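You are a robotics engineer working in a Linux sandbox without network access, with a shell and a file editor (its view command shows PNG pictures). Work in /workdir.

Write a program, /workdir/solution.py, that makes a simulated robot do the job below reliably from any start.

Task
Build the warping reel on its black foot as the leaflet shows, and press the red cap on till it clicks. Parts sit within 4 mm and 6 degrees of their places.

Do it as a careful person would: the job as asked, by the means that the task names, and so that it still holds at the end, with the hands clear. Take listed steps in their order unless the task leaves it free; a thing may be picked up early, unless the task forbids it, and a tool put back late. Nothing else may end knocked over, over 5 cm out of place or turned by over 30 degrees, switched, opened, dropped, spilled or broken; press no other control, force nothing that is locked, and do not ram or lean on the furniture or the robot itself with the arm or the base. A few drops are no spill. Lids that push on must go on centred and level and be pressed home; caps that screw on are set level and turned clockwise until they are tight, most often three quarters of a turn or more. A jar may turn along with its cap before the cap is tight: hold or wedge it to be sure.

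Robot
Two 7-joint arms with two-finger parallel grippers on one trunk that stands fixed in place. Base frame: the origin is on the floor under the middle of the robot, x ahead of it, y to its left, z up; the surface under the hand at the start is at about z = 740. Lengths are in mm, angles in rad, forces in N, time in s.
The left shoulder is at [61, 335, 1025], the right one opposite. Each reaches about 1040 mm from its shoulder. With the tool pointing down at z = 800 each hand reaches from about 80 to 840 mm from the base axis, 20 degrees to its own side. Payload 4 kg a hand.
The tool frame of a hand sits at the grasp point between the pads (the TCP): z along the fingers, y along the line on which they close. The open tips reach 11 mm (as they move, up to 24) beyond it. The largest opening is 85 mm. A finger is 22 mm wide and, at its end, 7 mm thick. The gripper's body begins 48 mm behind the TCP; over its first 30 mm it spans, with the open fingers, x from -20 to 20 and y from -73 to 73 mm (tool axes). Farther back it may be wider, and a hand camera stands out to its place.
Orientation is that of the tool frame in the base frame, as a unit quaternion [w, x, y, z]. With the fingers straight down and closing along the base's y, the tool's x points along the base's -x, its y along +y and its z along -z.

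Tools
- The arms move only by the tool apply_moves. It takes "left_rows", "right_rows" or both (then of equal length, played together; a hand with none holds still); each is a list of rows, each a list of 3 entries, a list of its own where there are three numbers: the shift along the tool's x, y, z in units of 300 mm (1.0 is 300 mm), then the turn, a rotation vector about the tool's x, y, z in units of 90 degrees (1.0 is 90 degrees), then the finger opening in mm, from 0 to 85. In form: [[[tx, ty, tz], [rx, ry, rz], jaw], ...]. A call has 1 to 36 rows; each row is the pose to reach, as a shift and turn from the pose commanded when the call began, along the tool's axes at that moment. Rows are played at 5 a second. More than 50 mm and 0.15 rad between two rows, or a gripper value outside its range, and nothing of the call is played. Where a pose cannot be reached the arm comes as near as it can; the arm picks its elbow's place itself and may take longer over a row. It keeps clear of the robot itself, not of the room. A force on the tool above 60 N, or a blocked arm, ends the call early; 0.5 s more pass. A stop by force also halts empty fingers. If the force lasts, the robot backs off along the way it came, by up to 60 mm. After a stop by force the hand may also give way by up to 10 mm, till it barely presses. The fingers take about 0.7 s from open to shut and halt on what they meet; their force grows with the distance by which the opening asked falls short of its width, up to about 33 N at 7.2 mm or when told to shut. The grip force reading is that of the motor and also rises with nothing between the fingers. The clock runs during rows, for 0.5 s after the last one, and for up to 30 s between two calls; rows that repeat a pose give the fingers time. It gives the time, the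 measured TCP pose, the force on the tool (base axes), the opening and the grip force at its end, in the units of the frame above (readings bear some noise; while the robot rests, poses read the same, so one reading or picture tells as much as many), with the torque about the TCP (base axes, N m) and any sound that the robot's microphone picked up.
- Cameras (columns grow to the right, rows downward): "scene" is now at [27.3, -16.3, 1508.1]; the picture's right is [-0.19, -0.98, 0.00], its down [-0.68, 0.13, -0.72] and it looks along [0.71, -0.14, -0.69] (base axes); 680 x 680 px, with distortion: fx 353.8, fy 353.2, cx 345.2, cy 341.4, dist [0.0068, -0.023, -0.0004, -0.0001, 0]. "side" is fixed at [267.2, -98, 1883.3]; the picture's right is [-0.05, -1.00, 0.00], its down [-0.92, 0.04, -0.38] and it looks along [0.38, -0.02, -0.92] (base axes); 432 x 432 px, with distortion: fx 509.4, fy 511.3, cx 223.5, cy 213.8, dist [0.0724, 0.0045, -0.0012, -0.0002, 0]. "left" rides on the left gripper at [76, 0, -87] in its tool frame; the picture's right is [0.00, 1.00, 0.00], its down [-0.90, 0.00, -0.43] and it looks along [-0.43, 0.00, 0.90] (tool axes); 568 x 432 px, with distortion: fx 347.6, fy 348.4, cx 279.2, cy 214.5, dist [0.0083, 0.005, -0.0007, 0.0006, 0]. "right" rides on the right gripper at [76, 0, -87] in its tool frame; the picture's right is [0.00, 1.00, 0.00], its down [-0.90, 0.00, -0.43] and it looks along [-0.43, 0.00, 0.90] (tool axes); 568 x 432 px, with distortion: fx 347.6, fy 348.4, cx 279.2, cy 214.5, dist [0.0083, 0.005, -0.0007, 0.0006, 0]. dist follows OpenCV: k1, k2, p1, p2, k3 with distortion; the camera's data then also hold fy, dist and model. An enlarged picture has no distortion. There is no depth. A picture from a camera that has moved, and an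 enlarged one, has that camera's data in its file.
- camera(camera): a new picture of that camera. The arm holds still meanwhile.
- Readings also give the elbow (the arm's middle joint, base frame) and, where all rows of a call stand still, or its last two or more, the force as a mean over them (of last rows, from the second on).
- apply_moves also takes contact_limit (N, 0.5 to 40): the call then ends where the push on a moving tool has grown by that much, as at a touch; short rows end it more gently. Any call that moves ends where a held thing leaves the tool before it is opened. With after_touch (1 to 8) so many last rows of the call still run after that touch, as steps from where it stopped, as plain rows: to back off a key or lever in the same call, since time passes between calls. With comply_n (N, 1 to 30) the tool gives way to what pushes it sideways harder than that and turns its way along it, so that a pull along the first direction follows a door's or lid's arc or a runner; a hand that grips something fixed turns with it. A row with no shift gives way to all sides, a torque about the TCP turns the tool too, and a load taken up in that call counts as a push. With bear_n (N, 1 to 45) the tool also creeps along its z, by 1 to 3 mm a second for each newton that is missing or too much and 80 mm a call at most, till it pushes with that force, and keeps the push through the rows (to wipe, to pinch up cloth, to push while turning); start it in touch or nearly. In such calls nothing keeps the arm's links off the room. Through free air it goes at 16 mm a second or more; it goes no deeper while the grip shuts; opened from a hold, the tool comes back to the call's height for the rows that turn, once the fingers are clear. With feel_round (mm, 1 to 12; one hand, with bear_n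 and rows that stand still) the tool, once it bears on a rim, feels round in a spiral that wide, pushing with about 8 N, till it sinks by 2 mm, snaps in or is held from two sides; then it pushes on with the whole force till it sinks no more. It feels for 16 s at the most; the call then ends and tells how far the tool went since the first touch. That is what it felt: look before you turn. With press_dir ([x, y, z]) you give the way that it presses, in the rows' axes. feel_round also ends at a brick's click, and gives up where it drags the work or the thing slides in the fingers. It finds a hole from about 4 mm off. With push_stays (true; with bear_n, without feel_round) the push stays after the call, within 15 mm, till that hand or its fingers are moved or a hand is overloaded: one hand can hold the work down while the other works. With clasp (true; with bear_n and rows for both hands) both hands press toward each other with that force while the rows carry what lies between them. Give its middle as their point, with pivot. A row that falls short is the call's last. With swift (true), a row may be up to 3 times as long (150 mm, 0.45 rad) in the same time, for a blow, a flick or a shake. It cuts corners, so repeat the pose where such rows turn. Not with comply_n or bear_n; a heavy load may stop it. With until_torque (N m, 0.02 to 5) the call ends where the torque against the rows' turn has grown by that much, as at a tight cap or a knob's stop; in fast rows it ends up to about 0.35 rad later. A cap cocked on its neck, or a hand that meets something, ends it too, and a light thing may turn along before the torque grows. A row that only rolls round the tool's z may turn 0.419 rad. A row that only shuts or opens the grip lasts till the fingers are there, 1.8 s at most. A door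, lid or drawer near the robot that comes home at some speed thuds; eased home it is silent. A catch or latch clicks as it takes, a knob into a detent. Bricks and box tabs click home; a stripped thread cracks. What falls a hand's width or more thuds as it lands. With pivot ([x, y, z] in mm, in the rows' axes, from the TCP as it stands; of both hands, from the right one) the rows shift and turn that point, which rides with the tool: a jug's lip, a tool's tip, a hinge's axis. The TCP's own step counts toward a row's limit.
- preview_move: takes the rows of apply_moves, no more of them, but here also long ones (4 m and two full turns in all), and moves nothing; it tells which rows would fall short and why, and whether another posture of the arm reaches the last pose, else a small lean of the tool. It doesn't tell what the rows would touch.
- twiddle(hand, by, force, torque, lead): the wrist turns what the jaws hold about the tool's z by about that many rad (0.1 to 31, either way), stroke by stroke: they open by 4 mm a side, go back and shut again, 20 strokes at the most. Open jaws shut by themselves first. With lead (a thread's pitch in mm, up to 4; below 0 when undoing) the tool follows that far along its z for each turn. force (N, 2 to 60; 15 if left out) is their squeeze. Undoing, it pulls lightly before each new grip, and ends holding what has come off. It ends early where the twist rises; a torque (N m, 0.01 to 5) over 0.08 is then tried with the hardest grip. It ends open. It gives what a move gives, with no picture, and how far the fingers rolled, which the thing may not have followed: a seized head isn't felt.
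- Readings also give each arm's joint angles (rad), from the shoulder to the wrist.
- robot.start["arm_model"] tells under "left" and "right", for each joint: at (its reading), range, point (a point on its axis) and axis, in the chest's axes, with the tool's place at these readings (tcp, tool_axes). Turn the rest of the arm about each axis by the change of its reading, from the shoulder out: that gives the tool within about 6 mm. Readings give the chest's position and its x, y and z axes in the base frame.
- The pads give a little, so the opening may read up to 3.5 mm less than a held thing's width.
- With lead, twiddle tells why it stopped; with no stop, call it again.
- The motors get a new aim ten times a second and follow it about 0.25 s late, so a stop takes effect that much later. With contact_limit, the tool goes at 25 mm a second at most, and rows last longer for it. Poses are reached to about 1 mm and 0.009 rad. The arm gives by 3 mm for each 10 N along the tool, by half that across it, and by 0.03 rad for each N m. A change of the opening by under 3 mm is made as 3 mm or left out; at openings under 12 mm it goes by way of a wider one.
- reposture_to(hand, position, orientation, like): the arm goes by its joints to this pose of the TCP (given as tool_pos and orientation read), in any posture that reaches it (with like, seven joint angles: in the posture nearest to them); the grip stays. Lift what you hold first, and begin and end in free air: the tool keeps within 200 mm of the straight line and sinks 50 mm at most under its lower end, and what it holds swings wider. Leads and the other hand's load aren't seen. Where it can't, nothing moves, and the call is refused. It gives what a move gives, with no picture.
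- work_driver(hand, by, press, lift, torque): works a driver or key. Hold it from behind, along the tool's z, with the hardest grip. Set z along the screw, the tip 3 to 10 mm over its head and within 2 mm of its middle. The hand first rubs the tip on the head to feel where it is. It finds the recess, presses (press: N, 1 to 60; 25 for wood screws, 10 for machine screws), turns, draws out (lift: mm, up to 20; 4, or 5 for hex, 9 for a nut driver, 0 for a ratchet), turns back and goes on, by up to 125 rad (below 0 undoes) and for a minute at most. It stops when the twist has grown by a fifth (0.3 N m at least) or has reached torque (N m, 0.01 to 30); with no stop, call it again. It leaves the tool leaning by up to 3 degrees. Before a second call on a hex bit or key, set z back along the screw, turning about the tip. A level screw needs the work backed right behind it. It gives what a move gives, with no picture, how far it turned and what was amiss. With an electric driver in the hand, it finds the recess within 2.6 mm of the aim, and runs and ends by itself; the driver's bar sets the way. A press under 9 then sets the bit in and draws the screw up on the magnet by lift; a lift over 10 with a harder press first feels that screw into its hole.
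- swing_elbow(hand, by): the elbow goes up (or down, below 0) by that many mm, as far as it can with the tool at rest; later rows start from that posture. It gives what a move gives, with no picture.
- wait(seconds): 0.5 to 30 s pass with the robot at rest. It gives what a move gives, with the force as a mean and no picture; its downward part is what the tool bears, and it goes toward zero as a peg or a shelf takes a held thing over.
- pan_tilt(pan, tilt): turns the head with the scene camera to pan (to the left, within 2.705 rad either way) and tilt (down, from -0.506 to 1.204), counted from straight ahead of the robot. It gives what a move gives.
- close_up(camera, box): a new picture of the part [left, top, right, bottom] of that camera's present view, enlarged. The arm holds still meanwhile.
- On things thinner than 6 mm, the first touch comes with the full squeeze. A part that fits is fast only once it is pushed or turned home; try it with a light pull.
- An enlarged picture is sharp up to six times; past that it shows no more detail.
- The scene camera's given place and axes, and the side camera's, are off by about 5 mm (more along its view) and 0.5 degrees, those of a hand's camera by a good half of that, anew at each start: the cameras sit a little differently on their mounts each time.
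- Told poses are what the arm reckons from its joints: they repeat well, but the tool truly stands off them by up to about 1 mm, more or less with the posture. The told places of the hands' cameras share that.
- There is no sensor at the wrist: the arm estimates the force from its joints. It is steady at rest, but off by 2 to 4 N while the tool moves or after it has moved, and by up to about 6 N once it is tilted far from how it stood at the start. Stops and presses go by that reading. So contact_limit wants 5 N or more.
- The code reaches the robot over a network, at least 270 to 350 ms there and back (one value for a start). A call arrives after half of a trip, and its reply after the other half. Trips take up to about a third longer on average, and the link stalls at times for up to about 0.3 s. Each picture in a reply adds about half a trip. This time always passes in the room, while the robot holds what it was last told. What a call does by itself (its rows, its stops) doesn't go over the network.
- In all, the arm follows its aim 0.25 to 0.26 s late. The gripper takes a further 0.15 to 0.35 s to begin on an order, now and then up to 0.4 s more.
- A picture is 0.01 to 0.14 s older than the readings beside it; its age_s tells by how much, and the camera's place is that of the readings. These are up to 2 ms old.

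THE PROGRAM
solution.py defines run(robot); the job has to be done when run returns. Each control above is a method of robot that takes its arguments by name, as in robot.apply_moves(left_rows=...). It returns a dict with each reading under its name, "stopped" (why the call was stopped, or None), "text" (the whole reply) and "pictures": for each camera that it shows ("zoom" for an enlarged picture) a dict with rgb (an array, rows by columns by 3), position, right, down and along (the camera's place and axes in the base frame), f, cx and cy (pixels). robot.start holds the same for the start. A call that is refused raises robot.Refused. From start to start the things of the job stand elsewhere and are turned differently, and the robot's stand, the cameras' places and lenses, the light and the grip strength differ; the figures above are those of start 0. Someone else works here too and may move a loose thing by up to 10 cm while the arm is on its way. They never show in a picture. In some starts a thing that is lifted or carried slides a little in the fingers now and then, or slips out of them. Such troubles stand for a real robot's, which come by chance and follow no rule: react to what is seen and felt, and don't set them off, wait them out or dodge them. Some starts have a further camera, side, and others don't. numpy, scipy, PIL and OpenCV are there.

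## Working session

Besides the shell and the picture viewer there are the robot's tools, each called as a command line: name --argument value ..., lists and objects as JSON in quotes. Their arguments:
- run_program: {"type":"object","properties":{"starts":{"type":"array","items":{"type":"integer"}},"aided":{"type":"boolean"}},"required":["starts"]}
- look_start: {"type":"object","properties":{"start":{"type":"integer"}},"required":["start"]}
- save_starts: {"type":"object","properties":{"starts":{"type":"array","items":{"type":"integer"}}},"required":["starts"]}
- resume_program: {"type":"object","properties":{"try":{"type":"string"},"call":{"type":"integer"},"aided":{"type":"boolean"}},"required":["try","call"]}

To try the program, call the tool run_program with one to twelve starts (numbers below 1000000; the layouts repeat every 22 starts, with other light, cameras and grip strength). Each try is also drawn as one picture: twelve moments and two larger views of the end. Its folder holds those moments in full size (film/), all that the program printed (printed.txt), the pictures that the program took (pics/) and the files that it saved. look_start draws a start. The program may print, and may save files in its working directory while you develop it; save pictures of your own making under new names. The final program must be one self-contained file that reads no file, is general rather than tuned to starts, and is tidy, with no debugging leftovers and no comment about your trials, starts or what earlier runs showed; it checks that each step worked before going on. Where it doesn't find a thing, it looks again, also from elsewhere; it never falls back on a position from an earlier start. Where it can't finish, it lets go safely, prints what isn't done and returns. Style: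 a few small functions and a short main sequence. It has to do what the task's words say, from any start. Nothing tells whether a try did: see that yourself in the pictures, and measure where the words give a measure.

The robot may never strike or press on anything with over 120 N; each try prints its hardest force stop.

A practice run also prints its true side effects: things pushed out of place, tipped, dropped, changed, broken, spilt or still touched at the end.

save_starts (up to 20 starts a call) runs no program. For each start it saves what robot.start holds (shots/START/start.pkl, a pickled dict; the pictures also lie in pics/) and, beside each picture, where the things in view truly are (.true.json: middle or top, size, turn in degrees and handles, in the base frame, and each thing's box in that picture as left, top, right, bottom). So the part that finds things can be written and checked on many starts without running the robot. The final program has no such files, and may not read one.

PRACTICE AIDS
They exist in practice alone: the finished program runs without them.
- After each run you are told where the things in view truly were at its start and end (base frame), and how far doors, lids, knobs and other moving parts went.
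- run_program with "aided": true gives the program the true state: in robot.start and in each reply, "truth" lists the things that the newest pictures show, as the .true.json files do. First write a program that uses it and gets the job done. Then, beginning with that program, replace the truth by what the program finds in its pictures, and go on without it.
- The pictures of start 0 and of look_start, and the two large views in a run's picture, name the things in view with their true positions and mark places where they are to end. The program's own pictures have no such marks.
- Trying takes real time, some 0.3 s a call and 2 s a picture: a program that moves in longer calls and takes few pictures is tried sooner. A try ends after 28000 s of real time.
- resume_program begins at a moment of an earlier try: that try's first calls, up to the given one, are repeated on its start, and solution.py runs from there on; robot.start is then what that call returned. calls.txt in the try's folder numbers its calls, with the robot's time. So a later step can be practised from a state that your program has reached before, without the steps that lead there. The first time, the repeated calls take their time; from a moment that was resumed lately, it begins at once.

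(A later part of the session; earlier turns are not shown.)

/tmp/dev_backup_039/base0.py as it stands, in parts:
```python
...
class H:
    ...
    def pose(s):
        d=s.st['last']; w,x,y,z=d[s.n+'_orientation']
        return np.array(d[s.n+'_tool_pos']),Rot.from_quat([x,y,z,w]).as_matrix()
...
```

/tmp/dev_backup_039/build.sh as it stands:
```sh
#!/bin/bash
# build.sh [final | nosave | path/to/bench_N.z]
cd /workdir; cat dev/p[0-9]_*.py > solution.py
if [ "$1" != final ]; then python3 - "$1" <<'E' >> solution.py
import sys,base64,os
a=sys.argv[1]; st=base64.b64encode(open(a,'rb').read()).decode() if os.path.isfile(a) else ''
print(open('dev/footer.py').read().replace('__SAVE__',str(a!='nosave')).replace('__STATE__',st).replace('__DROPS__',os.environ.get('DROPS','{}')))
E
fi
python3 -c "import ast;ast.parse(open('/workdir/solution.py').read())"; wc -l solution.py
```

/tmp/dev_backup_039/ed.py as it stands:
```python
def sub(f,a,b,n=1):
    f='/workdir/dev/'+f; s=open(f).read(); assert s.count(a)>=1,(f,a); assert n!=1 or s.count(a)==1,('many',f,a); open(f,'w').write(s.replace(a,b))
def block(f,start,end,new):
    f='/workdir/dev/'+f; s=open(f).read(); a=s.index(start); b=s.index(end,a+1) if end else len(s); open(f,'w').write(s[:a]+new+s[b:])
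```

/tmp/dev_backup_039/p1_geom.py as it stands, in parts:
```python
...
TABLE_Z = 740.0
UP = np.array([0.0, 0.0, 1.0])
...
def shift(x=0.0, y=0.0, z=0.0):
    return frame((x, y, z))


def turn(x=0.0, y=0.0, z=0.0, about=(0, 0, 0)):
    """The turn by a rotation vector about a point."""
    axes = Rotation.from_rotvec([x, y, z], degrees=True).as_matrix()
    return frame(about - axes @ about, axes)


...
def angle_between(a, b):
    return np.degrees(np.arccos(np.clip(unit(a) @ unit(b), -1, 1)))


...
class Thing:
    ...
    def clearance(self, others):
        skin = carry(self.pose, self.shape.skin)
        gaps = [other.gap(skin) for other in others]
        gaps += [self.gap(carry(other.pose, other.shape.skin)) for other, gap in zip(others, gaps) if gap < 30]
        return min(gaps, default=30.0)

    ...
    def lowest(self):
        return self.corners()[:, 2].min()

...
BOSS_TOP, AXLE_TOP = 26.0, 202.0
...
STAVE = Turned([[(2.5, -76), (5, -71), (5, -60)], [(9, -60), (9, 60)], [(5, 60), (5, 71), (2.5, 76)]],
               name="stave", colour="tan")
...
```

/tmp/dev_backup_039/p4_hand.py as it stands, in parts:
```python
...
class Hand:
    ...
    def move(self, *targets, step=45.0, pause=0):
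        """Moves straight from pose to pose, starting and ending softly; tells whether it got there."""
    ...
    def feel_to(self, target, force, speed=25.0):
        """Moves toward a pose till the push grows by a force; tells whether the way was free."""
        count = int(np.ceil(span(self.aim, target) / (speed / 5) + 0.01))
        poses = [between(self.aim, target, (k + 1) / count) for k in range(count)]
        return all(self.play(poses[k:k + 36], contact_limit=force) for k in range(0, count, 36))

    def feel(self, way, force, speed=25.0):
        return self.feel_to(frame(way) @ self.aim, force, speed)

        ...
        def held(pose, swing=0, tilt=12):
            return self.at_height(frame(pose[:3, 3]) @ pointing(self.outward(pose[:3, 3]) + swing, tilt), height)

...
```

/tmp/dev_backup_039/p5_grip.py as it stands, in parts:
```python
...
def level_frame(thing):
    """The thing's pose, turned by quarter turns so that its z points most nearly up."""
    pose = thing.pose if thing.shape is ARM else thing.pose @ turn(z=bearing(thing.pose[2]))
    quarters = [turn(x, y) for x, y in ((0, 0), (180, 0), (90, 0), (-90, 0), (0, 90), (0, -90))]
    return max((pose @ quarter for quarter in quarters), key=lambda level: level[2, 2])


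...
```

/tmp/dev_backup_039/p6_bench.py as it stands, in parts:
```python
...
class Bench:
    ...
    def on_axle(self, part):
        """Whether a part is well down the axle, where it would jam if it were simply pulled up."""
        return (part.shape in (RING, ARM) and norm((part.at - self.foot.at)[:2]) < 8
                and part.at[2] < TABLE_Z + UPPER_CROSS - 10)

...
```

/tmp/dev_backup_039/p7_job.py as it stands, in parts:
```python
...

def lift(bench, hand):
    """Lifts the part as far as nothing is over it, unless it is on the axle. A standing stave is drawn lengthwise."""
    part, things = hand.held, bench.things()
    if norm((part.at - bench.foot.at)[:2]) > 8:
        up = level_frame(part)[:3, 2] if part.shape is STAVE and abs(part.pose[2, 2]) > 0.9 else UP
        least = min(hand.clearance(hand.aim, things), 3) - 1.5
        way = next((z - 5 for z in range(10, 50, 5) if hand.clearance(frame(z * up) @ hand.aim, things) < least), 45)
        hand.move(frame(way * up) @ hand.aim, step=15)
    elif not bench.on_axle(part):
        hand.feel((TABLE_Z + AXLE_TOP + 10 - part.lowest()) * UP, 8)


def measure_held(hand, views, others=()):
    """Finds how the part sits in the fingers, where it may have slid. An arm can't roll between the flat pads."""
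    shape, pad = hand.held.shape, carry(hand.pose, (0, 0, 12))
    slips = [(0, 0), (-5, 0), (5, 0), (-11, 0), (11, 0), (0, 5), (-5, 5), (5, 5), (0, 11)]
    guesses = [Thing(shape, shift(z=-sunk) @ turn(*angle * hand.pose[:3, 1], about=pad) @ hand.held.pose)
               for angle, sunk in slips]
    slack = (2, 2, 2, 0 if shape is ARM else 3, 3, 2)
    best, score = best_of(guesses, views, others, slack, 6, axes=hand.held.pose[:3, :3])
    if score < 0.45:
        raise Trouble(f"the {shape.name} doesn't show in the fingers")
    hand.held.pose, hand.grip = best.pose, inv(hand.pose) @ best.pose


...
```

```bash
cd /workdir; cat dev/p4_hand.py; cat dev/mkstate.py; cat dev/footer.py
```

```text
# ---------------------------------------------------------------- the hands

GOOD_EASE = 0.35


class Trouble(Exception):
    """A step went wrong, and has to be tried afresh."""


def width_across(shape, tool):
    """How wide a part is between the fingers, given the tool's pose in the part's own axes."""
    return {RING: 54, STAVE: 18, CAP: 22}.get(shape) or (26 if abs(tool[1, 1]) > 0.7 else 18)


class Linkage:
    """The joints of an arm. It follows rows with the least turn of its joints, so its posture can be foreseen."""

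    def __init__(self, model, chest):
        self.zero, self.ends = np.array(model["at"]), np.array(model["range"])
        self.points, self.axes = carry(chest, model["point"]), unit(np.array(model["axis"])) @ chest[:3, :3].T
        self.tool = chest @ frame(model["tcp"], np.transpose(model["tool_axes"]))

    def place(self, joints):
        """The tool's pose, a point on each joint's axis, and how each joint moves the tool."""
        turns = Rotation.from_rotvec(self.axes * (joints - self.zero)[:, None]).as_matrix()
        steps = [frame(point - axes @ point, axes) for point, axes in zip(self.points, turns)]
        links = np.array(list(accumulate(steps, np.matmul)))
        tool, axes = links[-1] @ self.tool, np.einsum("kij,kj->ki", links[:, :3, :3], self.axes)
        points = np.einsum("kij,kj->ki", links[:, :3, :3], self.points) + links[:, :3, 3]
        return tool, points, np.hstack([np.cross(axes, tool[:3, 3] - points) / 300, axes])

    def leeway(self, joints, poses, sway):
        """At each of these poses, how far (in rad) the joints are from their ends and the elbow from hanging low.

        `sway` first moves the elbow aside, to allow for what can't be foreseen.
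        """
        joints, leeway = joints + sway * np.linalg.svd(self.place(joints)[2].T)[2][-1], []
        for pose in poses:
            for _ in range(2):
                tool, points, slope = self.place(joints)
                miss = np.r_[(pose - tool)[:3, 3] / 300, np.radians(turn_of(pose @ inv(tool)))]
                joints += slope @ np.linalg.solve(slope.T @ slope + 0.001 * np.eye(6), miss)
            upper_arm, reach = points[[3, 5]] - points[1]
            droop = np.radians(angle_between(np.cross(reach, upper_arm), np.cross(reach, UP)))
            room = np.minimum(joints - self.ends[:, 0], self.ends[:, 1] - joints) * (1, 1, 1, 5, 1, 3, 1)
            leeway.append(min(room.min(), 1.7 - droop))
        return np.array(leeway)


class Hand:
    """One arm with its gripper and its camera. Both hands share the newest readings."""

    def __init__(self, robot, name, readings):
        self.robot, self.name, self.readings = robot, name, readings
        self.side = 1 if name == "left" else -1
        chest = frame(readings["chest position"], np.transpose(readings["chest axes"]))
        self.linkage = Linkage(robot.start["arm_model"][name], chest)
        self.shoulder = self.linkage.points[1]
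        self.aim, self.opening = self.pose, 85.0
        self.correction = np.eye(4)
        self.held, self.grip, self.heard = None, None, set()
        self.rest = shift(400, 560 * self.side, 1030) @ pointing(30 * self.side, 15)

    @property
    def pose(self):
        w, x, y, z = self.readings[self.name + "_orientation"]
        return frame(self.readings[self.name + "_tool_pos"], Rotation.from_quat([x, y, z, w]).as_matrix())

    @property
    def width(self):
        return self.readings[self.name + "_gripper_width"]

    @property
    def joints(self):
        return np.array(self.readings[self.name + "_joint angles"])

    def note(self, reply):
        self.readings.update(reply)
        self.heard |= {sound for sound in ("snap", "click") if sound in reply["text"]}
        if self.held:
            self.held.pose = self.pose @ self.grip
        return reply

    def play(self, poses, **options):
        """Plays the poses as rows; tells whether they ran to the end."""
        rows = []
        for pose in poses:
            way = inv(self.aim) @ pose
            rows.append([list(way[:3, 3] / 300), list(turn_of(way) / 90), float(self.opening)])
        reply = self.note(self.robot.apply_moves(**{self.name + "_rows": rows}, **options))
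        if not (reply["stopped"] or options) and span(poses[-1], self.pose) > 5:
            self.note(self.robot.wait(seconds=0.5))
        miss = inv(poses[-1]) @ self.pose
        arrived = not reply["stopped"] and norm(miss[:3, 3]) < 5 and norm(turn_of(miss)) < 3
        if arrived and "bear_n" not in options:
            self.aim = poses[-1]
        elif options and "measured one" not in str(reply["stopped"]) and norm(turn_of(miss)) < 1:
            self.aim = frame(self.pose[:3, 3], poses[-1][:3, :3])
        else:
            self.aim = self.pose
        if self.held and (self.width < width_across(self.held.shape, inv(self.grip)) - 5
                          or "left the tool" in str(reply["stopped"])):
            part, self.held = self.held, None
            raise Trouble(f"the {part.shape.name} slipped out of the fingers")
        return arrived

    def move(self, *targets, step=45.0, pause=0):
        """Moves straight from pose to pose, starting and ending softly; tells whether it got there."""
        poses = []
        for start, end in zip((self.aim, *targets), targets):
            way = inv(start) @ end
            count = int(np.ceil(1.57 * max(norm(way[:3, 3]) / step, norm(turn_of(way)) / 8) - 0.01))
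            poses += [between(start, end, (1 - np.cos(np.pi * (k + 1) / count)) / 2) for k in range(count)]
            poses += [end] * (count > 0 and end is not targets[-1])
        poses += [targets[-1]] * pause
        return all(self.play(poses[k:k + 36]) for k in range(0, len(poses), 36))

    def feel_to(self, target, force, speed=25.0):
        """Moves toward a pose till the push grows by a force; tells whether the way was free."""
        count = int(np.ceil(span(self.aim, target) / (speed / 5) + 0.01))
        poses = [between(self.aim, target, (k + 1) / count) for k in range(count)]
        return all(self.play(poses[k:k + 36], contact_limit=force) for k in range(0, count, 36))

    def feel(self, way, force, speed=25.0):
        return self.feel_to(frame(way) @ self.aim, force, speed)

    def press(self, force, **options):
        """Pushes straight down with a force."""
        self.play([self.aim] * 6, bear_n=force, press_dir=list(-self.aim[2, :3]), **options)

    def wriggle(self, depth, radius=2.4):
        """Goes down on a narrow helix, so that edges which lie on each other find their gap without force."""
        steps = [turn(z=45 * k) @ shift(radius * min(k / 3, 1, (34 - k) / 3), 0, -depth * k / 34) for k in range(1, 35)]
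        return self.play([frame(step[:3, 3]) @ self.aim for step in steps], contact_limit=16)

    def settle(self, target, within=0.35):
        """Corrects what the arm's joints leave over, till the measured pose is the target."""
        for gain in (1.0, 0.8, 0.7, 0.7, 0.6):
            miss = inv(self.pose) @ target
            if norm(miss[:3, 3]) < within and norm(turn_of(miss)) < 0.4:
                break
            self.play([between(self.aim, self.aim @ miss, gain)] * 2)
        self.take_bearings()

    def take_bearings(self):
        """Reckons from the measured place again, so that small errors of the rows don't add up."""
        self.aim = frame(self.pose[:3, 3], self.aim[:3, :3])

    def set_fingers(self, opening):
        self.opening = opening
        self.play([self.aim] * 3)

    def facing(self, pose):
        """How far the tool is rolled from having its camera away from the shoulder."""
        return wrapped(heading_of(pose) - self.outward(pose[:3, 3] - WRIST_BEHIND * pose[:3, 2]))

    def reaches(self, pose, spare=17.0):
        """Whether the arm, with its elbow up, gets to a pose with some reach to spare."""
        wrist = pose[:3, 3] - WRIST_BEHIND * pose[:3, 2] - self.shoulder
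        length = norm(wrist)
        if not 260 + spare < length < UPPER_ARM + FOREARM - spare or wrist[0] < 140:
            return False
        along = (length ** 2 + FOREARM ** 2 - UPPER_ARM ** 2) / (2 * length)
        forearm = along * unit(wrist) - np.sqrt(FOREARM ** 2 - along ** 2) * unit(UP - wrist * wrist[2] / length ** 2)
        return angle_between(forearm, pose[:3, 2]) < 120 - spare / 2 and abs(self.facing(pose)) < 160 - spare

    def outward(self, point):
        """The heading from the shoulder to a point."""
        return bearing(point - self.shoulder)

    def solids(self, pose, opening=None):
        """The hand at a pose with what it holds, or empty with a given opening."""
        if opening is not None:
            return hand_at(pose, opening)
        if self.held:
            return [*hand_at(pose, self.width), Thing(self.held.shape, pose @ self.grip)]
        return hand_at(pose, self.opening)

    def clearance(self, pose, things, opening=None):
        """The least distance of the hand at a pose, and of what it holds, from the things and the table."""
        return min(min(solid.clearance(things), solid.lowest() - TABLE_Z) for solid in self.solids(pose, opening))

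    def at_height(self, pose, height):
        """The pose with its lowest point this high over the table, drawn in as far as the arm's reach requires."""
        rise = TABLE_Z + height - min(solid.lowest() for solid in self.solids(pose))
        pose = shift(z=rise if self.held else max(rise, 0)) @ pose
        inward = unit((self.shoulder - pose[:3, 3] + WRIST_BEHIND * pose[:3, 2]) * (1, 1, 0))
        drawn = (frame(inward * way) @ pose for way in range(0, 200, 10))
        return next((near for near in drawn if self.reaches(near)), pose)

    def ways(self, target, things):
        """The ways to the target that keep clear of the things: high with an empty hand, and low with a load."""
        start = self.aim
        ends = [(pose, self.clearance(pose, things)) for pose in (start, target)]

        def free(*poses):
            for a, b in zip(poses, poses[1:]):
                count = int(np.ceil(span(a, b) / 14))
                for k in sorted(range(1, count + 1), key=lambda k: -(k & -k)):
                    pose = between(a, b, k / count)
                    margin = min(16, *(gap - 1.5 + 0.04 * span(end, pose) for end, gap in ends))
                    if not (self.reaches(pose, 6) or span(start, pose) < 60) or self.clearance(pose, things) < margin:
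                        return False
            return True

        def way_out(pose, height):
            steps = [pose @ shift(z=-way) for way in (0, 50, 110)]
            steps += [aside(pose, swing, way) for way in (50, 100, 160) for swing in (180, 135, -135, 90, -90, 0)]
            ways = ([pose, step, self.at_height(step, height)] for step in steps)
            return next((way for way in ways if free(*way)), None)

        if span(start, target) < 260 and free(start, target):
            yield [target]
        for height in (55, 90, 130, 175, 220, 270) if self.held else (225, 270, 180, 130, 310):
            if (leave := way_out(start, height)) and (arrive := way_out(target, height)):
                yield from (leave[1:] + via + arrive[::-1] for via in self.detours(leave[-1], arrive[-1], height)
                            if free(leave[-1], *via, arrive[-1]))

    def detours(self, start, end, height):
        """Poses to pass between two others, so that the wrist can go round its straight position on either side."""
        def held(pose, swing=0, tilt=12):
            return self.at_height(frame(pose[:3, 3]) @ pointing(self.outward(pose[:3, 3]) + swing, tilt), height)

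        middle = between(start, end, 0.5)
        yield from ([], [held(middle)], [held(start), held(end)])
        for swing in (45, -45):
            yield from ([held(middle, swing, 35)], [held(start, swing, 40), held(start, swing, 10), held(end)])

    def ease(self, poses):
        """The least leeway of the arm on a way, less what it lacks at the start, or else that at the end."""
        steps = [between(a, b, share) for a, b in zip([self.aim, *poses], poses)
                 for share in np.linspace(0, 1, 2 + int(span(a, b) / 20))]
        leeway = np.min([self.linkage.leeway(self.joints, steps, sway) for sway in (-0.25, 0.25)], axis=0)
        return min(leeway.min() + max(0.45 - leeway[0], 0), leeway[-1])

    def easiest(self, target, things, onward):
        """The first way that leaves the arm in a good posture, also for the poses that follow, or else the best."""
        best, most = None, -np.inf
        for way in islice(self.ways(target, things), 18):
            ease = self.ease([*way, *onward])
            best, most = (way, ease) if ease > most + 0.05 else (best, most)
            if most > GOOD_EASE:
                break
        if best is None:
            raise Trouble(f"there is no free way for the {self.name} hand")
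        return best, most

    def has_way(self, target, things):
        return any(self.ease(way) > 0 for way in islice(self.ways(target, things), 18))

    def way_to(self, target, things, onward):
        """The way to the target. If the arm would get wound up on it, its posture is put right first."""
        way, ease = self.easiest(target, things, onward)
        if ease < 0.1:
            if self.held:
                self.nod([target, *onward], things)
            else:
                self.unwind(things)
            way, ease = self.easiest(target, things, onward)
        if ease < -0.1:
            raise Trouble(f"the {self.name} arm would run out of travel")
        return way

    def travel(self, target, things, onward=(), pause=0):
        """Goes to the target, setting out afresh if it strays without having touched anything."""
        for _ in range(2):
            if self.move(*self.way_to(target, things, onward), step=32 if self.held else 48, pause=pause):
                return self.take_bearings()
            if self.readings["stopped"]:
                break
        raise Trouble(f"the {self.name} hand was held up on its way")

    def straighten(self):
        """Goes to the rest pose by the joints, with the elbow up and the wrist unwound."""
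        x, y, z, w = Rotation.from_matrix(self.rest[:3, :3]).as_quat()
        posture = [-0.6, 0.1, 0.0, 1.9, 0.0, 0.9, 0.1]
        if np.abs(self.joints - posture).max() > 0.45 and self.pose[2, 3] > TABLE_Z + 280:
            with suppress(self.robot.Refused):
                self.note(self.robot.reposture_to(hand=self.name, position=list(self.rest[:3, 3]),
                                                  orientation=[w, x, y, z], like=posture))
                self.aim = self.pose

    def unwind(self, things):
        """Rises high over everything, and straightens the arm from there."""
        self.move(*next(self.ways(self.at_height(self.aim, 380), things), [self.aim]))
        self.straighten()

    def nod(self, onward, things):
        """Tips the tool to the side that best suits the poses ahead, taking the wrist through its straight position."""
< truncated lines 290-299 >
... 20:
            self.travel(self.rest, things)
            self.straighten()

    def camera_pose(self, pose):
        return pose @ CAMERA_MOUNT @ self.correction

    def view(self, points=None):
        """A picture from the hand's camera: whole, or enlarged to show some points."""
        whole = self.robot.start["pictures"][self.name]
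        part = points is not None and zoom_box(whole, self.camera_pose(self.pose), points)
        if part and part[2] - part[0] < 0.9 * whole["rgb"].shape[1]:
            picture = self.robot.close_up(camera=self.name, box=part)["pictures"]["zoom"]
        else:
            picture = self.robot.camera(camera=self.name)["pictures"][self.name]
        return View(picture, self.correction, hand_at(self.pose, self.width))

    def viewpoints(self, point, things, distances, swing, sidestep=0.0, tilts=(28, 40, 15, 55)):
        """A pose from which the camera sees the point, or two that step aside by a share of the distance, or none."""
        for distance, tilt, off in product(distances, tilts, (0, 25, -25, 50, -50, 80, -80)):
            pose = pointing(self.outward(point) + swing + off, tilt)
            camera = self.camera_pose(pose)
            pose[:3, 3] = point - camera[:3, 3] - distance * unit(camera[:3, 2] - 0.1 * camera[:3, 1])
            stands = [pose @ shift(y=y * distance) for y in {-sidestep, sidestep}]
            if all(self.reaches(stand) and self.clearance(stand, things) > 20 and not any(
                    thing.hides(np.array([point]), self.camera_pose(stand)[:3, 3], 6)[0] for thing in things
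                    if thing.gap([point]) > 8) for stand in stands):
                return sorted(stands, key=lambda stand: norm(stand[:3, 3] - self.aim[:3, 3]))
        return []


def zoom_box(picture, camera_pose, points):
    """The part of a camera's picture that shows these points."""
    size, local = np.array(picture["rgb"].shape[1::-1]), carry(inv(camera_pose), points)
    pixels = picture["f"] * local[:, :2] / np.maximum(local[:, 2:], 1) + (picture["cx"], picture["cy"])
    half = size / 2 * np.clip((np.ptp(pixels, axis=0) / size).max(), 1 / 6, 1)
    middle = np.clip((pixels.min(0) + pixels.max(0)) / 2, half, size - half)
    return [int(round(value)) for value in (*(middle - half), *(middle + half))]


# mkstate.py START st.pkl survey_st.pkl CALL out.z [hand rise]
exec(open('/workdir/dev/env.py').read())
import sys,zlib
n,st,sv,call,out=sys.argv[1:6]
d=pickle.load(open(st,'rb')); s=state(sv); v=s['views'][0]
start=pickle.load(open(f'/workdir/shots/{n}/start.pkl','rb'))
small=lambda p:{k:(np.zeros(v.shape,np.uint8) if k=='rgb' else v) for k,v in p.items()}
start['pictures']={k:small(p) for k,p in start['pictures'].items()}; start.pop('truth',None)
hp=sorted(glob.glob(os.path.dirname(st)+'/pics/*_scene.json')); hp=[f for f in hp if not os.path.basename(f).startswith('000')][0]
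head={k:(np.array(x) if isinstance(x,list) else x) for k,x in json.load(open(hp)).items()}; head['rgb']=np.zeros((680,680,3),np.uint8)
D=dict(green=np.packbits(v.colours['green']>0),ov=(v.f,v.centre,v.pose,v.rgb.shape),start=start,head=head,hc=pickle.load(open(sv,'rb'))['views'][0][1],table=d['table'],
  **{k:d[k] for k in ('foot','leaflet','rack','built','loose')},hands={k:(None,85,h[3]) for k,h in d['hands'].items()},n=int(call))
if len(sys.argv)>6:
    D['held']=(sys.argv[6],d['thing']+(True,),float(sys.argv[7])); D['loose']=[t for t in D['loose'] if norm(t[1][:3,3]-d['thing'][1][:3,3])>10]
open(out,'wb').write(zlib.compress(pickle.dumps(D))); print(hp,len(D['built']),len(D['loose']))


# ================================================================ DEV FOOTER
_MAXT=7; _DROPS=__DROPS__; _SAVE=__SAVE__; _STATE='__STATE__'
import time as _time, pickle as _pickle, traceback as _tb, inspect as _insp
_S = dict(n=0, bench=None, truth={}, t0=_time.time())
def _desc(t):
    return f"{t.shape.name or 'x'} {np.round(t.at,1).tolist()} yaw {bearing(t.pose[:3,0]):.1f} lean {np.round(np.degrees(np.arcsin(np.clip(t.pose[:2,2],-1,1))),1).tolist()}{'' if t.pose[2,2]>0 else ' DOWN'}"
def _log(*a):
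    b=_S['bench']; print(f"[{b.left.readings.get('time',0):.0f}s #{_S['n']}]" if b else '', *a)
class _Robot:
    def __init__(s, r): s._r=r; s.start=r.start
    def __getattr__(s, name):
        f=getattr(s._r,name)
        if not callable(f) or isinstance(f,type): return f
        def g(**k):
            try: r=f(**k)
            except s._r.Refused as e: _log('   REFUSED',name,str(e)[:200]); raise
            _S['n']+=1
            if 'truth' in r: _S['truth']=r['truth']
            if r.get('stopped'): _log('   stopped:',r['stopped'][:110])
            for key in r:
                if 'sound' in key or 'hear' in key: _log('   SOUND',repr(key),r[key],[l for l in r['text'].splitlines() if str(r[key]) in l])
            for p in r.get('pictures',{}).values(): p['call']=_S['n']
            return r
        return g
def _ov(tag, things, views, others=()):
    ims=[]
    for view in views:
        im=np.clip(view.rgb,0,255).astype(np.uint8)[:,:,::-1].copy()
        for t in things:
            P,_=visible_edges([t],view,[o for o in list(others)+list(things) if o is not t])
            for u,v in view.pixels(P): cv2.circle(im,(int(round(u*16)),int(round(v*16))),10,(255,255,0),-1,cv2.LINE_AA,4)
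        ims.append(cv2.copyMakeBorder(im,0,max(0,440-im.shape[0]),0,0,cv2.BORDER_CONSTANT))
    h=min(i.shape[0] for i in ims)
    cv2.imwrite(f"ov_{_S['n']:03d}_{tag}.jpg",np.hstack([i[:h] for i in ims]),[1,88])
_names={id(v):k for k,v in list(globals().items()) if isinstance(v,Shape)}
def _dump(tag, views, **extra):
    b=_S['bench']; T=lambda t:t and (_names[id(t.shape)],t.pose.copy(),t.sure)
    _pickle.dump(dict(tag=tag,views=[(v._call,v._corr,v._hand) for v in views],foot=T(b.foot),leaflet=T(b.leaflet),rack=T(b.rack),built=[T(t) for t in b.built],loose=[T(t) for t in b.loose],table=b.table,
        hands={h.name:(h.pose,T(h.held),h.grip,h.correction) for h in (b.left,b.right)},truth=_S['truth'],**extra),open(f"st_{_S['n']:03d}_{tag}.pkl",'wb'))
_vi=View.__init__
def _view_init(s,picture,correction=np.eye(4),hand=()):
    _vi(s,picture,correction,hand); s._call=np.array(picture['position']).tolist()+[picture['f'],picture['cx'],picture['cy']]; s._corr=correction; s._hand=(hand[0].pose,hand[0].shape.corners[:,1].max()*2-15) if len(hand) else None
View.__init__=_view_init
def _wrap(owner,name,after=None,before=None):
    f=owner[name] if isinstance(owner,dict) else getattr(owner,name)
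    def g(*a,**k):
        if before: before(*a,**k)
        r=None
        try:
            r=f(*a,**k); return r
        finally:
            if after:
                try: after(r,*a,**k)
                except Exception: _tb.print_exc()
    if isinstance(owner,dict): owner[name]=g
    else: setattr(owner,name,g)
_G=globals()
_wrap(Bench,'__init__',lambda r,b,*a:_S.update(bench=b))
_wrap(Bench,'find_fixtures',lambda r,b:_log('fixtures',_desc(b.foot),_desc(b.leaflet)))
_wrap(Bench,'calibrate',lambda r,b,h:_log('calib',h.name,np.round(h.correction[:3,3],2),np.round(turn_of(h.correction),2),_desc(b.foot)))
def _after_scan(r,b,views,shape,sure=None):
    _log('scan',len(views),shape.name,'' if sure is None else 'sure')
    if len(views)>1 or shape is STAVE: _ov('scan',b.things(),views)
    for t in b.loose+[b.rack]*(STAVE is shape and b.rack is not None):
        if t.shape is shape or t is b.rack: _log('     ',_desc(t),t.sure,round(likeness([t],views,b.things(but=t)),2))
_wrap(Bench,'scan',_after_scan,lambda b,views,shape,sure=None:_dump('scan_'+_names[id(shape)],views,shape=_names[id(shape)]))
def _after_fit(r,thing,views,others,*a,**k):
    who=_insp.stack()[2].function
    if who=='<genexpr>': who=_insp.stack()[3].function
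    if who in ('take','measure_seat','calibrate','follow_foot','inspect'): _log('   fit',who,_desc(thing),r,round(likeness([thing],views,others),2))
    if who in ('take',): _ov(who,[thing],views,others); _dump(who,views,thing=(_names[id(thing.shape)],thing.pose))
_wrap(_G,'refit',_after_fit)
def _after_best(r,guesses,views,others,*a,**k):
    who=_insp.stack()[2].function
    if who=='spot_on_seat':
        _log('   seated?',_desc(r[0]),round(r[1],2),round(colour_share(r[0],views,others),2))
        if _insp.stack()[4].function=='put_on': _ov('seated',[r[0]],views,others); _dump('seated',views,thing=(_names[id(r[0].shape)],r[0].pose))
_wrap(_G,'best_of',_after_best)
def _after_upright(r,stave,views,others,least):
    up,ln=Thing(STAVE,frame(stave.at)),Thing(STAVE,frame(stave.at)); search([up],views,others,2); sway(ln,views,others)
    a=fit([up],views,others,(1,1,0.5,0.5,0.5,0)); b=fit([ln],views,others,(1,1,0.5,2,2,0))
    _log('   upright?',r,len(views),np.round(stave.at[:2]),round(a,2),'lean',np.round(np.degrees(ln.pose[:2,2]),1),round(b,2),'glint',is_covered(stave,others) and [round(float(hole_light(stave,v)),2) for v in views])
    if not r or len(views)>1: _ov('upright',[ln],views,others)
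    if stave is _S['bench'].parts(STAVE)[0] or len(views)>1: _dump('upright',views)
_wrap(_G,'is_upright',_after_upright)
def _tool(p): return f"at {np.round(p[:3,3],1).tolist()} head {wrapped(bearing(p[:3,1])+90):.0f} tilt {np.degrees(np.arccos(-p[2,2])):.0f}"
_wrap(_G,'take',lambda r,b,h,t,tool:_log('took',h.name,h.width,_tool(h.pose),h.readings[h.name+'_joint angles']),lambda b,h,t,tool:_log('TAKE',_desc(t),_tool(t.pose@tool)))
def _before_held(h,views,o=()): _S['g0']=h.held.pose.copy(); _dump('held',views)
_wrap(_G,'measure_held',lambda r,h,views,o=():_log('held',_desc(h.held),'moved',np.round(h.held.at-_S['g0'][:3,3],1),np.round(turn_of(h.held.pose@inv(_S['g0'])),1),round(likeness([h.held],views,o),2)),_before_held)
_wrap(_G,'measure_seat',lambda r,b,h,views,seat:(_log('seat',r is not None and np.round(r[:3,3],1),_tool(h.pose),h.readings[h.name+'_joint angles']),_ov('seat',[h.held,b.foot]+b.built,views)))
_wrap(_G,'lower',lambda r,h,seat:_log('lowered:',r,'off',h.held and np.round(h.held.at-seat[:3,3],1),h.readings[h.name+'_ft_force']),lambda h,seat:_log('over: off',np.round(h.held.at-seat[:3,3],1)))
_wrap(_G,'let_go',lambda r,h:_log('   let go',np.round(h.pose[:3,3]-(_S['lg']@shift(z=-32))[:3,3],1)) if norm(h.pose[:3,3]-(_S['lg']@shift(z=-32))[:3,3])>2.5 else 0,lambda h:_S.update(lg=h.pose))
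def _save(r,b,shape):
    T=lambda t:t and (_names[id(t.shape)],t.pose.copy(),t.sure)
    small=lambda p:{k:(np.zeros(v.shape,np.uint8) if k=='rgb' else v) for k,v in p.items()}
    st={k:v for k,v in b.robot.start.items() if k not in ('pictures','truth')}; st['pictures']={k:small(v) for k,v in b.robot.start['pictures'].items()}
    b.left.note(b.robot.wait(seconds=0.5))
    d=dict(green=np.packbits(b.overview.colours['green']>0),ov=(b.overview.f,b.overview.centre,b.overview.pose,b.overview.rgb.shape),start=st,head=small(b.head_picture),hc=b.head_correction,table=b.table,foot=T(b.foot),leaflet=T(b.leaflet),rack=T(b.rack),built=[T(t) for t in b.built],loose=[T(t) for t in b.loose],
           hands={h.name:(h.aim,h.opening,h.correction) for h in (b.left,b.right)},n=_S['n'])
    import zlib; open(f"bench_{_S['n']}.z",'wb').write(zlib.compress(_pickle.dumps(d))); _log('SAVED',len(b.built),'built')
if _SAVE:
    _wrap(_G,'put_on',lambda r,b,h:h.held or _save(r,b,None)); _wrap(Bench,'get_ready',lambda r,b:_save(r,b,None))
if _STATE:
    import zlib,base64
    _D=_pickle.loads(zlib.decompress(base64.b64decode(_STATE))); _S['n']=_D['n']
    def _T(t):
        if not t: return None
        x=Thing(_G[t[0]],t[1]); x.sure=t[2]; return x
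    def _restore(b):
        b.head_picture,b.head_correction,b.table=_D['head'],_D['hc'],_D['table']
        b.foot,b.leaflet,b.rack=_T(_D['foot']),_T(_D['leaflet']),_T(_D['rack']); b.built=[_T(t) for t in _D['built']]; b.loose=[_T(t) for t in _D['loose']]
        if 'ov' in _D:
            v=b.overview=View.__new__(View); v.f,v.centre,v.pose,sh=_D['ov']; v.eye=v.pose[:3,3]; v.rgb=np.zeros(sh,np.uint8); v.colours={'green':np.unpackbits(_D['green'])[:sh[0]*sh[1]].reshape(sh[:2]).astype(np.float32)}
        for h in (b.left,b.right):
            h.aim,h.opening,h.correction=_D['hands'][h.name]
            if h.aim is None: h.aim=h.pose
        if 'held' in _D:
            h=getattr(b,_D['held'][0]); h.held=_T(_D['held'][1]); h.held.pose=shift(z=_D['held'][2])@h.held.pose; h.grip=inv(h.pose)@h.held.pose; h.opening=0; b.begun=len(b.built)+1
    Bench.get_ready=_restore
_play=Hand.play
def _drop_play(h,poses,**k):
    b=_S['bench']; n=len(b.built)
    if h.held and _DROPS.get(n) and {'travel','line_up'}<={f.function for f in _insp.stack()}:
        i=max(1,int(len(poses)*_DROPS[n].pop(0))); _play(h,poses[:i]); _log('DROP',_desc(h.held)); h.opening=round(h.width)+15
        h.held=None; _play(h,poses[i:i+2] or poses[-1:]); h.opening=0; _play(h,[h.aim]*3)
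        raise Trouble('test drop')
    ok=_play(h,poses,**k)
    if 'bear_n' in k or k.get('contact_limit')==16: _log('   PRESS',{a:v for a,v in k.items() if a!='press_dir'},np.round(poses[-1][:3,3],1),np.round(h.pose[:3,3],1),h.readings[h.name+'_ft_force'],h.readings.get('the '+h.name+' tool went since the first touch'))
    elif not ok and h.readings['stopped'] and h.held: _log('   held at',np.round(h.held.at,1),h.readings[h.name+'_ft_force'])
    elif not ok and not h.readings['stopped']:
        m=inv(poses[-1])@h.pose; _log('   MISSED',h.name,np.round(m[:3,3],1),np.round(turn_of(m),1),h.joints.tolist(),_tool(poses[-1]),len(poses))
    return ok
Hand.play=_drop_play
def _timed(owner,name):
    t=[]
    _wrap(owner,name,lambda r,*a,**k:(lambda d:d>1.5 and _log('   CPU',name,round(d,1)))(_time.process_time()-t.pop()),lambda *a,**k:t.append(_time.process_time()))
for _o,_n in ((_G,'plan'),(Hand,'travel'),(Bench,'scan'),(Hand,'viewpoints'),(_G,'measure_held'),(_G,'find_rack'),(Bench,'seat'),(_G,'stand_by')): _timed(_o,_n)
_ea=Hand.ease
def _ease(h,poses): e=_ea(h,poses); _S.setdefault('ease',[]).append(round(float(e),2)); return e
Hand.ease=_ease
def _after_travel(r,h,*a,**k):
    e=_S.pop('ease',[]); now=h.linkage.leeway(h.joints,[h.pose],0)[0]
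    if len(e)>1 or now<0.4 or min(e,default=0)<0.35: _log('   travel',h.name,e[:3],len(e),max(e,default=0),'now',round(now,2),h.joints.tolist())
_wrap(Hand,'travel',_after_travel)
_wrap(Hand,'nod',lambda r,h,*a:_log('NOD',r,_tool(h.pose),h.joints.tolist())); _wrap(Hand,'unwind',lambda r,h,*a:_log('UNWOUND',h.name,h.joints.tolist()))
_ti=Trouble.__init__
class _Abort(Exception): pass
def _trouble(s,*a):
    _ti(s,*a); _log('TROUBLE',*a); k=len(_S['bench'].built); _S.setdefault('tr',[]).append(k)
    if _S['tr'].count(k)>_MAXT: raise _Abort()
Trouble.__init__=_trouble
_run=run
def run(robot):
    r=_Robot(robot)
    if _STATE: r.start={**_D['start'],**{k:v for k,v in robot.start.items() if k!='pictures'}}
    try: _run(r)
    except _Abort: pass
    finally: _log('END wall',round(_time.time()-_S['t0']),'cpu',round(_time.process_time()))
```

```bash
cd /workdir; cat dev/p5_grip.py; sed -n 280,301p dev/p6_bench.py; sed -n 1,30p dev/p7_job.py
```

```text
# ---------------------------------------------------------------- choosing grips

HOVER = 42.0
BEST_TILT = {RING: 55, ARM: 35, STAVE: 28, CAP: 20}
TILTS = (-35, -28, -20, -8, 8, 20, 28, 35, 42, 48, 52, 55, 58)


def level_frame(thing):
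    """The thing's pose, turned by quarter turns so that its z points most nearly up."""
    pose = thing.pose if thing.shape is ARM else thing.pose @ turn(z=bearing(thing.pose[2]))
    quarters = [turn(x, y) for x, y in ((0, 0), (180, 0), (90, 0), (-90, 0), (0, 90), (0, -90))]
    return max((pose @ quarter for quarter in quarters), key=lambda level: level[2, 2])


def low_grip(tilt, width, height, depth):
    """The tool's pose round a spot: the pads' lowest corner at a height, and their middle at a depth over it."""
    pose, slope = pointing(0, tilt), np.tan(np.radians(abs(tilt)))
    ahead = (min(depth / slope, 22 * np.hypot(1, slope) - depth * slope) - depth * slope) / 2 * np.sign(tilt)
    corner = carry(pose, (-11 * np.sign(tilt), 0, tip_reach(width)))
    return frame((-ahead, 0, height) - corner) @ pose


def grips(thing):
    """The ways to take a part as it lies, each as a cost and the tool's pose in the part's own axes."""
    level = inv(thing.pose) @ level_frame(thing)
    on_end = thing.shape is not ARM and abs(level[2, 2]) > 0.9
    for heading in range(0, 360, 15 if on_end else 90):
        side = level @ turn(z=heading)
        length, width, height = np.abs(carry(inv(side), thing.shape.corners)).max(0)
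        if width > 30 or (thing.shape is not ARM and abs(side[2, 1]) > 0.5):
            continue
        if height > 30:
            yield from ((0, side @ shift(z=height - 32) @ pointing(0, tilt) @ shift(z=-6)) for tilt in TILTS)
            continue
        backs = {ARM: ((0, 46), (1.5, 58), (3, 72), (5, 98)), STAVE: ((0, 44), (0, -44), (3, 0))}.get(
            thing.shape, ((0, 0),) if thing.shape is RING and on_end else ((0, 0), (1, 3), (1, -3), (3, 6), (3, -6)))
        for tilt, (cost, back), lift in product(TILTS, backs, (0, 1, 2, 3) if on_end else (0, 2)):
            tool = low_grip(tilt, 2 * width, min(0.275 * height, 2.2) + lift - height, min(height, 8))
            yield cost + 1.2 * lift, side @ shift(-back) @ tool


def variants(shape, pose):
    """All the poses that look the same as this one."""
    flips = [pose, pose @ turn(x=180)] if shape in (RING, STAVE) else [pose]
    return [flip @ turn(z=spin) for flip in flips for spin in range(0, 360, 180 if shape is ARM else 15)]


def tilt_of(tool):
    """How far the fingers are tilted from straight down toward the camera's side."""
    return np.degrees(np.arctan2(tool[2, 0], -tool[2, 2]))


def awkwardness(hand, pose, rise):
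    """The cost of coming down to a pose: for a rolled wrist, a stretched or cramped arm and slanting jaws."""
    if abs(pose[2, 1]) > 0.4 or not -42 < tilt_of(pose) < 72 or not (
            hand.reaches(pose) and hand.reaches(shift(z=rise + 8) @ pose)):
        return np.inf
    stretch = norm(pose[:3, 3] - WRIST_BEHIND * pose[:3, 2] - hand.shoulder)
    return (hand.facing(pose) / 50) ** 2 + max(stretch - 670, 380 - stretch, 0) / 25 + 4 * abs(pose[2, 1])


def crowding(hand, pose, opening, things, rise):
    """The cost of the things that the open hand passes on its way straight down to a pose."""
    gap = 7.0
    for z in (0, *np.linspace(9, rise, 2 + int(rise / 30))):
        gap = min(gap, hand.clearance(shift(z=z) @ pose, things, opening) + 6.5 * (z == 0))
        if gap < (7 if z == 0 else 1.5):
            return np.inf
    return 1.5 * (7 - gap)


def cheapest(options, further_cost):
    """Of (cost, option), the least total cost and its option, working out further costs only where needed."""
    least, best = np.inf, None
    for cost, option in sorted(options, key=lambda option: option[0]):
        if cost >= least - 0.3:
            break
        total = cost + further_cost(option)
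        least, best = (total, option) if total < least else (least, best)
    return least, best


class Goal:
    """A place to bring a part to: straight down from `rise` over it, with the camera on top if it is a seat."""

    def __init__(self, shape, pose, rise, is_seat):
        self.shape, self.pose, self.rise, self.is_seat = shape, pose, rise, is_seat
        self.variants = np.array(variants(shape, pose))

    def tilt_costs(self, tool):
        """For each variant of the goal, the cost of the tilt that the tool would have there."""
        tools = (self.variants @ tool).transpose(1, 2, 0)
        tilts, level = tilt_of(tools), np.abs(tools[2, 1]) < 0.3
        if self.is_seat:
            return np.where(level & (tilts > 14) & (tilts < 72), np.abs(tilts - BEST_TILT[self.shape]) / 5, np.inf)
        return np.where(level & (tilts > -42) & (tilts < 62), 0.0, np.inf)

    def best(self, hand, tool, things):
        """The cost of bringing the part here with this grip, and the variant of the goal to take for it."""
        opening = width_across(self.shape, tool) + 10
        options = [(awkwardness(hand, pose @ tool, self.rise), pose)
                   for cost, pose in zip(self.tilt_costs(tool), self.variants)
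                   if cost < np.inf and hand.reaches(aside(pose @ tool, 180, 70 * self.is_seat, self.rise))]
        return cheapest(options, lambda pose: crowding(hand, pose @ tool, opening, things, self.rise))


def best_grip(hand, thing, tools, goal, things, balked):
    """The cost and the best of these grips with which the hand can both take the part and bring it to the goal."""
    onward, options = {}, []
    for cost, tool in tools:
        cost += goal.tilt_costs(tool).min()
        if cost < np.inf and all(span(pose, thing.pose @ tool) > 40 for pose in balked):
            options.append((cost + awkwardness(hand, thing.pose @ tool, HOVER), tool))

    def further_cost(tool):
        alike = tuple(np.round([*tool[2], norm(tool[:2, 3])], 2))
        if alike not in onward:
            onward[alike] = goal.best(hand, tool, things)[0]
        if onward[alike] == np.inf:
            return np.inf
        return onward[alike] + crowding(hand, thing.pose @ tool, width_across(thing.shape, tool) + 13, things, HOVER)

    return cheapest(options, further_cost)


        for hole in RACK_HOLES if shape is STAVE and self.rack else ():
            if Thing(STAVE, self.rack.pose @ shift(*hole)).clearance(self.things(but=self.rack)) > 15:
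                yield Goal(shape, self.rack.pose @ shift(*hole), 25, False)
        attitudes = {RING: [turn()], STAVE: [turn(y=90)], CAP: [turn(), turn(y=90)],
                     ARM: [turn(x=180 * (len(self.parts(ARM)) % 2)), turn(y=90)]}[shape]
        spots = sorted(product((470, 530), range(-400, 401, 100)), key=lambda at: abs(abs(at[1]) - 240) + at[0] / 2)
        for attitude in attitudes:
            yaws = (0,) if attitude[2, 2] > 0.9 and shape is not ARM else (0, 90, 180, 270, 45, 135, 225, 315)
            for yaw, side in product(yaws, (1, -1)):
                poses = (shift(*spot, TABLE_Z - Thing(shape, attitude).lowest()) @ turn(z=yaw) @ attitude
                         for spot in spots if spot[1] * side > 0)
                yield from (Goal(shape, pose, HOVER, False) for pose in islice(filter(
                    lambda pose: self.is_bare(Thing(shape, pose)), poses), 1))

    def is_bare(self, thing):
        """Whether the table is bare under and round a thing."""
        ground = np.vstack([carry(thing.pose, thing.shape.skin) + step for step in ball(0, 30)])
        ground[:, 2] = TABLE_Z
        green = self.overview.sample(self.overview.colours["green"], self.overview.pixels(ground))
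        return green.mean() > 0.97 and thing.clearance(self.things()) >= 30


# ---------------------------------------------------------------- taking a part

def plan(bench, thing, seat, steps, others):
    """The hand, grip and goal of the first of so many moves that bring a part to its seat; None if there are none."""
    tools = list(grips(thing))
    for goal in bench.resting_places(thing.shape) if steps > 1 else [seat]:
        for hand in bench.hands_for((thing.at + goal.pose[:3, 3] * (steps > 1)) / (1 + (steps > 1))):
            tool = best_grip(hand, thing, tools, goal, others, bench.balked)[1]
            if tool is not None:
                if steps == 1 or plan(bench, Thing(thing.shape, goal.pose), seat, steps - 1, others):
                    return hand, tool, goal
                break
    return None


def choose(bench):
    """The loose part to go on next, with its plan; None if it turns out to be on its seat.

    Parts that aren't known are looked for, also from elsewhere.
    """
    def rank(part):
        wrong_way_up = shape is ARM and abs(part.pose[2, 2] - seat.pose[2, 2]) > 0.3
        return part.clearance([bench.foot, *bench.built]) > 25, wrong_way_up, norm((part.at - bench.foot.at)[:2])

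    shape, seat, count, hopeless = bench.next_shape(), bench.seat(), len(bench.built), []
    looks = chain([bench.survey], (partial(bench.inspect, np.array([x, bench.foot.at[1] + y, TABLE_Z]), shape, False)
                                   for y in (-250, 0, -500, 250, 500) for x in (780, 560)))
    while len(bench.built) == count:
        parts = [part for part in bench.loose if part.shape is shape and part not in hopeless]
        part = min(parts, key=rank, default=None)
```

save_starts --starts '[271]'

```text
shots/271: start.pkl, pics/000_scene.true.json, pics/000_right.true.json, pics/000_left.true.json, pics/000_side.true.json
```

```bash
cd /workdir; cat > /tmp/e1.py <<'E'
from ed import *
import re
p='/workdir/dev/p7_job.py'; s=open(p).read()
old=s[s.index('def lift(bench, hand):'):s.index('def measure_held')]
new='''def set_upright(hand):
    """Turns a leaning stave upright about its lower peg, which would jam if it were drawn out of its hole like that."""
    axis = level_frame(hand.held)[:3, 2]
    if angle_between(axis, UP) > 2:
        hand.feel_to(turn(*np.degrees(np.cross(axis, UP)), about=hand.held.at - 66 * axis) @ hand.aim, 9, 12)


def lift(bench, hand):
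    """Lifts the part as far as nothing is over it, unless it is on the axle."""
    part, things = hand.held, bench.things()
    if part.shape is STAVE and abs(part.pose[2, 2]) > 0.9:
        set_upright(hand)
    if norm((part.at - bench.foot.at)[:2]) > 8:
        least = min(hand.clearance(hand.aim, things), 3) - 1.5
        way = next((z - 5 for z in range(10, 50, 5) if hand.clearance(shift(z=z) @ hand.aim, things) < least), 45)
        hand.move(shift(z=way) @ hand.aim, step=15)
    elif not bench.on_axle(part):
        hand.feel((TABLE_Z + AXLE_TOP + 10 - part.lowest()) * UP, 8)


'''
open(p,'w').write(s.replace(old,new))
p='/workdir/dev/footer.py'; s=open(p).read()
s=s.replace("        if 'held' in _D:\n","        b.begun=len(b.built)+1\n        if 'held' in _D:\n"); open(p,'w').write(s)
E
PYTHONPATH=/workdir/dev python3 /tmp/e1.py; grep -n "^def turn" -A8 dev/p1_geom.py; grep -n "^def between" -A8 dev/p1_geom.py;  grep -n "^def span" -A6 dev/p1_geom.py
python3 dev/mkstate.py 271 runs/039_start271/st_230_seated.pkl runs/039_start271/st_109_scan_ARM.pkl 230 /tmp/s271_230.z && dev/build.sh /tmp/s271_230.z
```

```text
34:def turn(x=0.0, y=0.0, z=0.0, about=(0, 0, 0)):
35-    """The turn by a rotation vector about a point."""
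36-    axes = Rotation.from_rotvec([x, y, z], degrees=True).as_matrix()
37-    return frame(about - axes @ about, axes)
38-
39-
40:def turn_of(pose):
41-    return Rotation.from_matrix(pose[:3, :3]).as_rotvec(degrees=True)
42-
43-
44-def carry(pose, points):
45-    return np.asarray(points, float) @ pose[:3, :3].T + pose[:3, 3]
46-
47-
48-def unit(vectors):
64:def between(start, end, share):
65-    """The pose that lies this share of the straight way from one pose to another."""
66-    axes = start[:3, :3] @ turn(*(share * turn_of(inv(start) @ end)))[:3, :3]
67-    return frame(start[:3, 3] + share * (end[:3, 3] - start[:3, 3]), axes)
68-
69-
70-def span(start, end):
71-    """How far apart two poses are, with each degree of turn counted as 3 mm."""
72-    way = inv(start) @ end
70:def span(start, end):
71-    """How far apart two poses are, with each degree of turn counted as 3 mm."""
72-    way = inv(start) @ end
73-    return norm(way[:3, 3]) + 3 * norm(turn_of(way))
74-
75-
76-def heading_of(tool):
runs/039_start271/pics/008_scene.json 6 3
2137 solution.py
```

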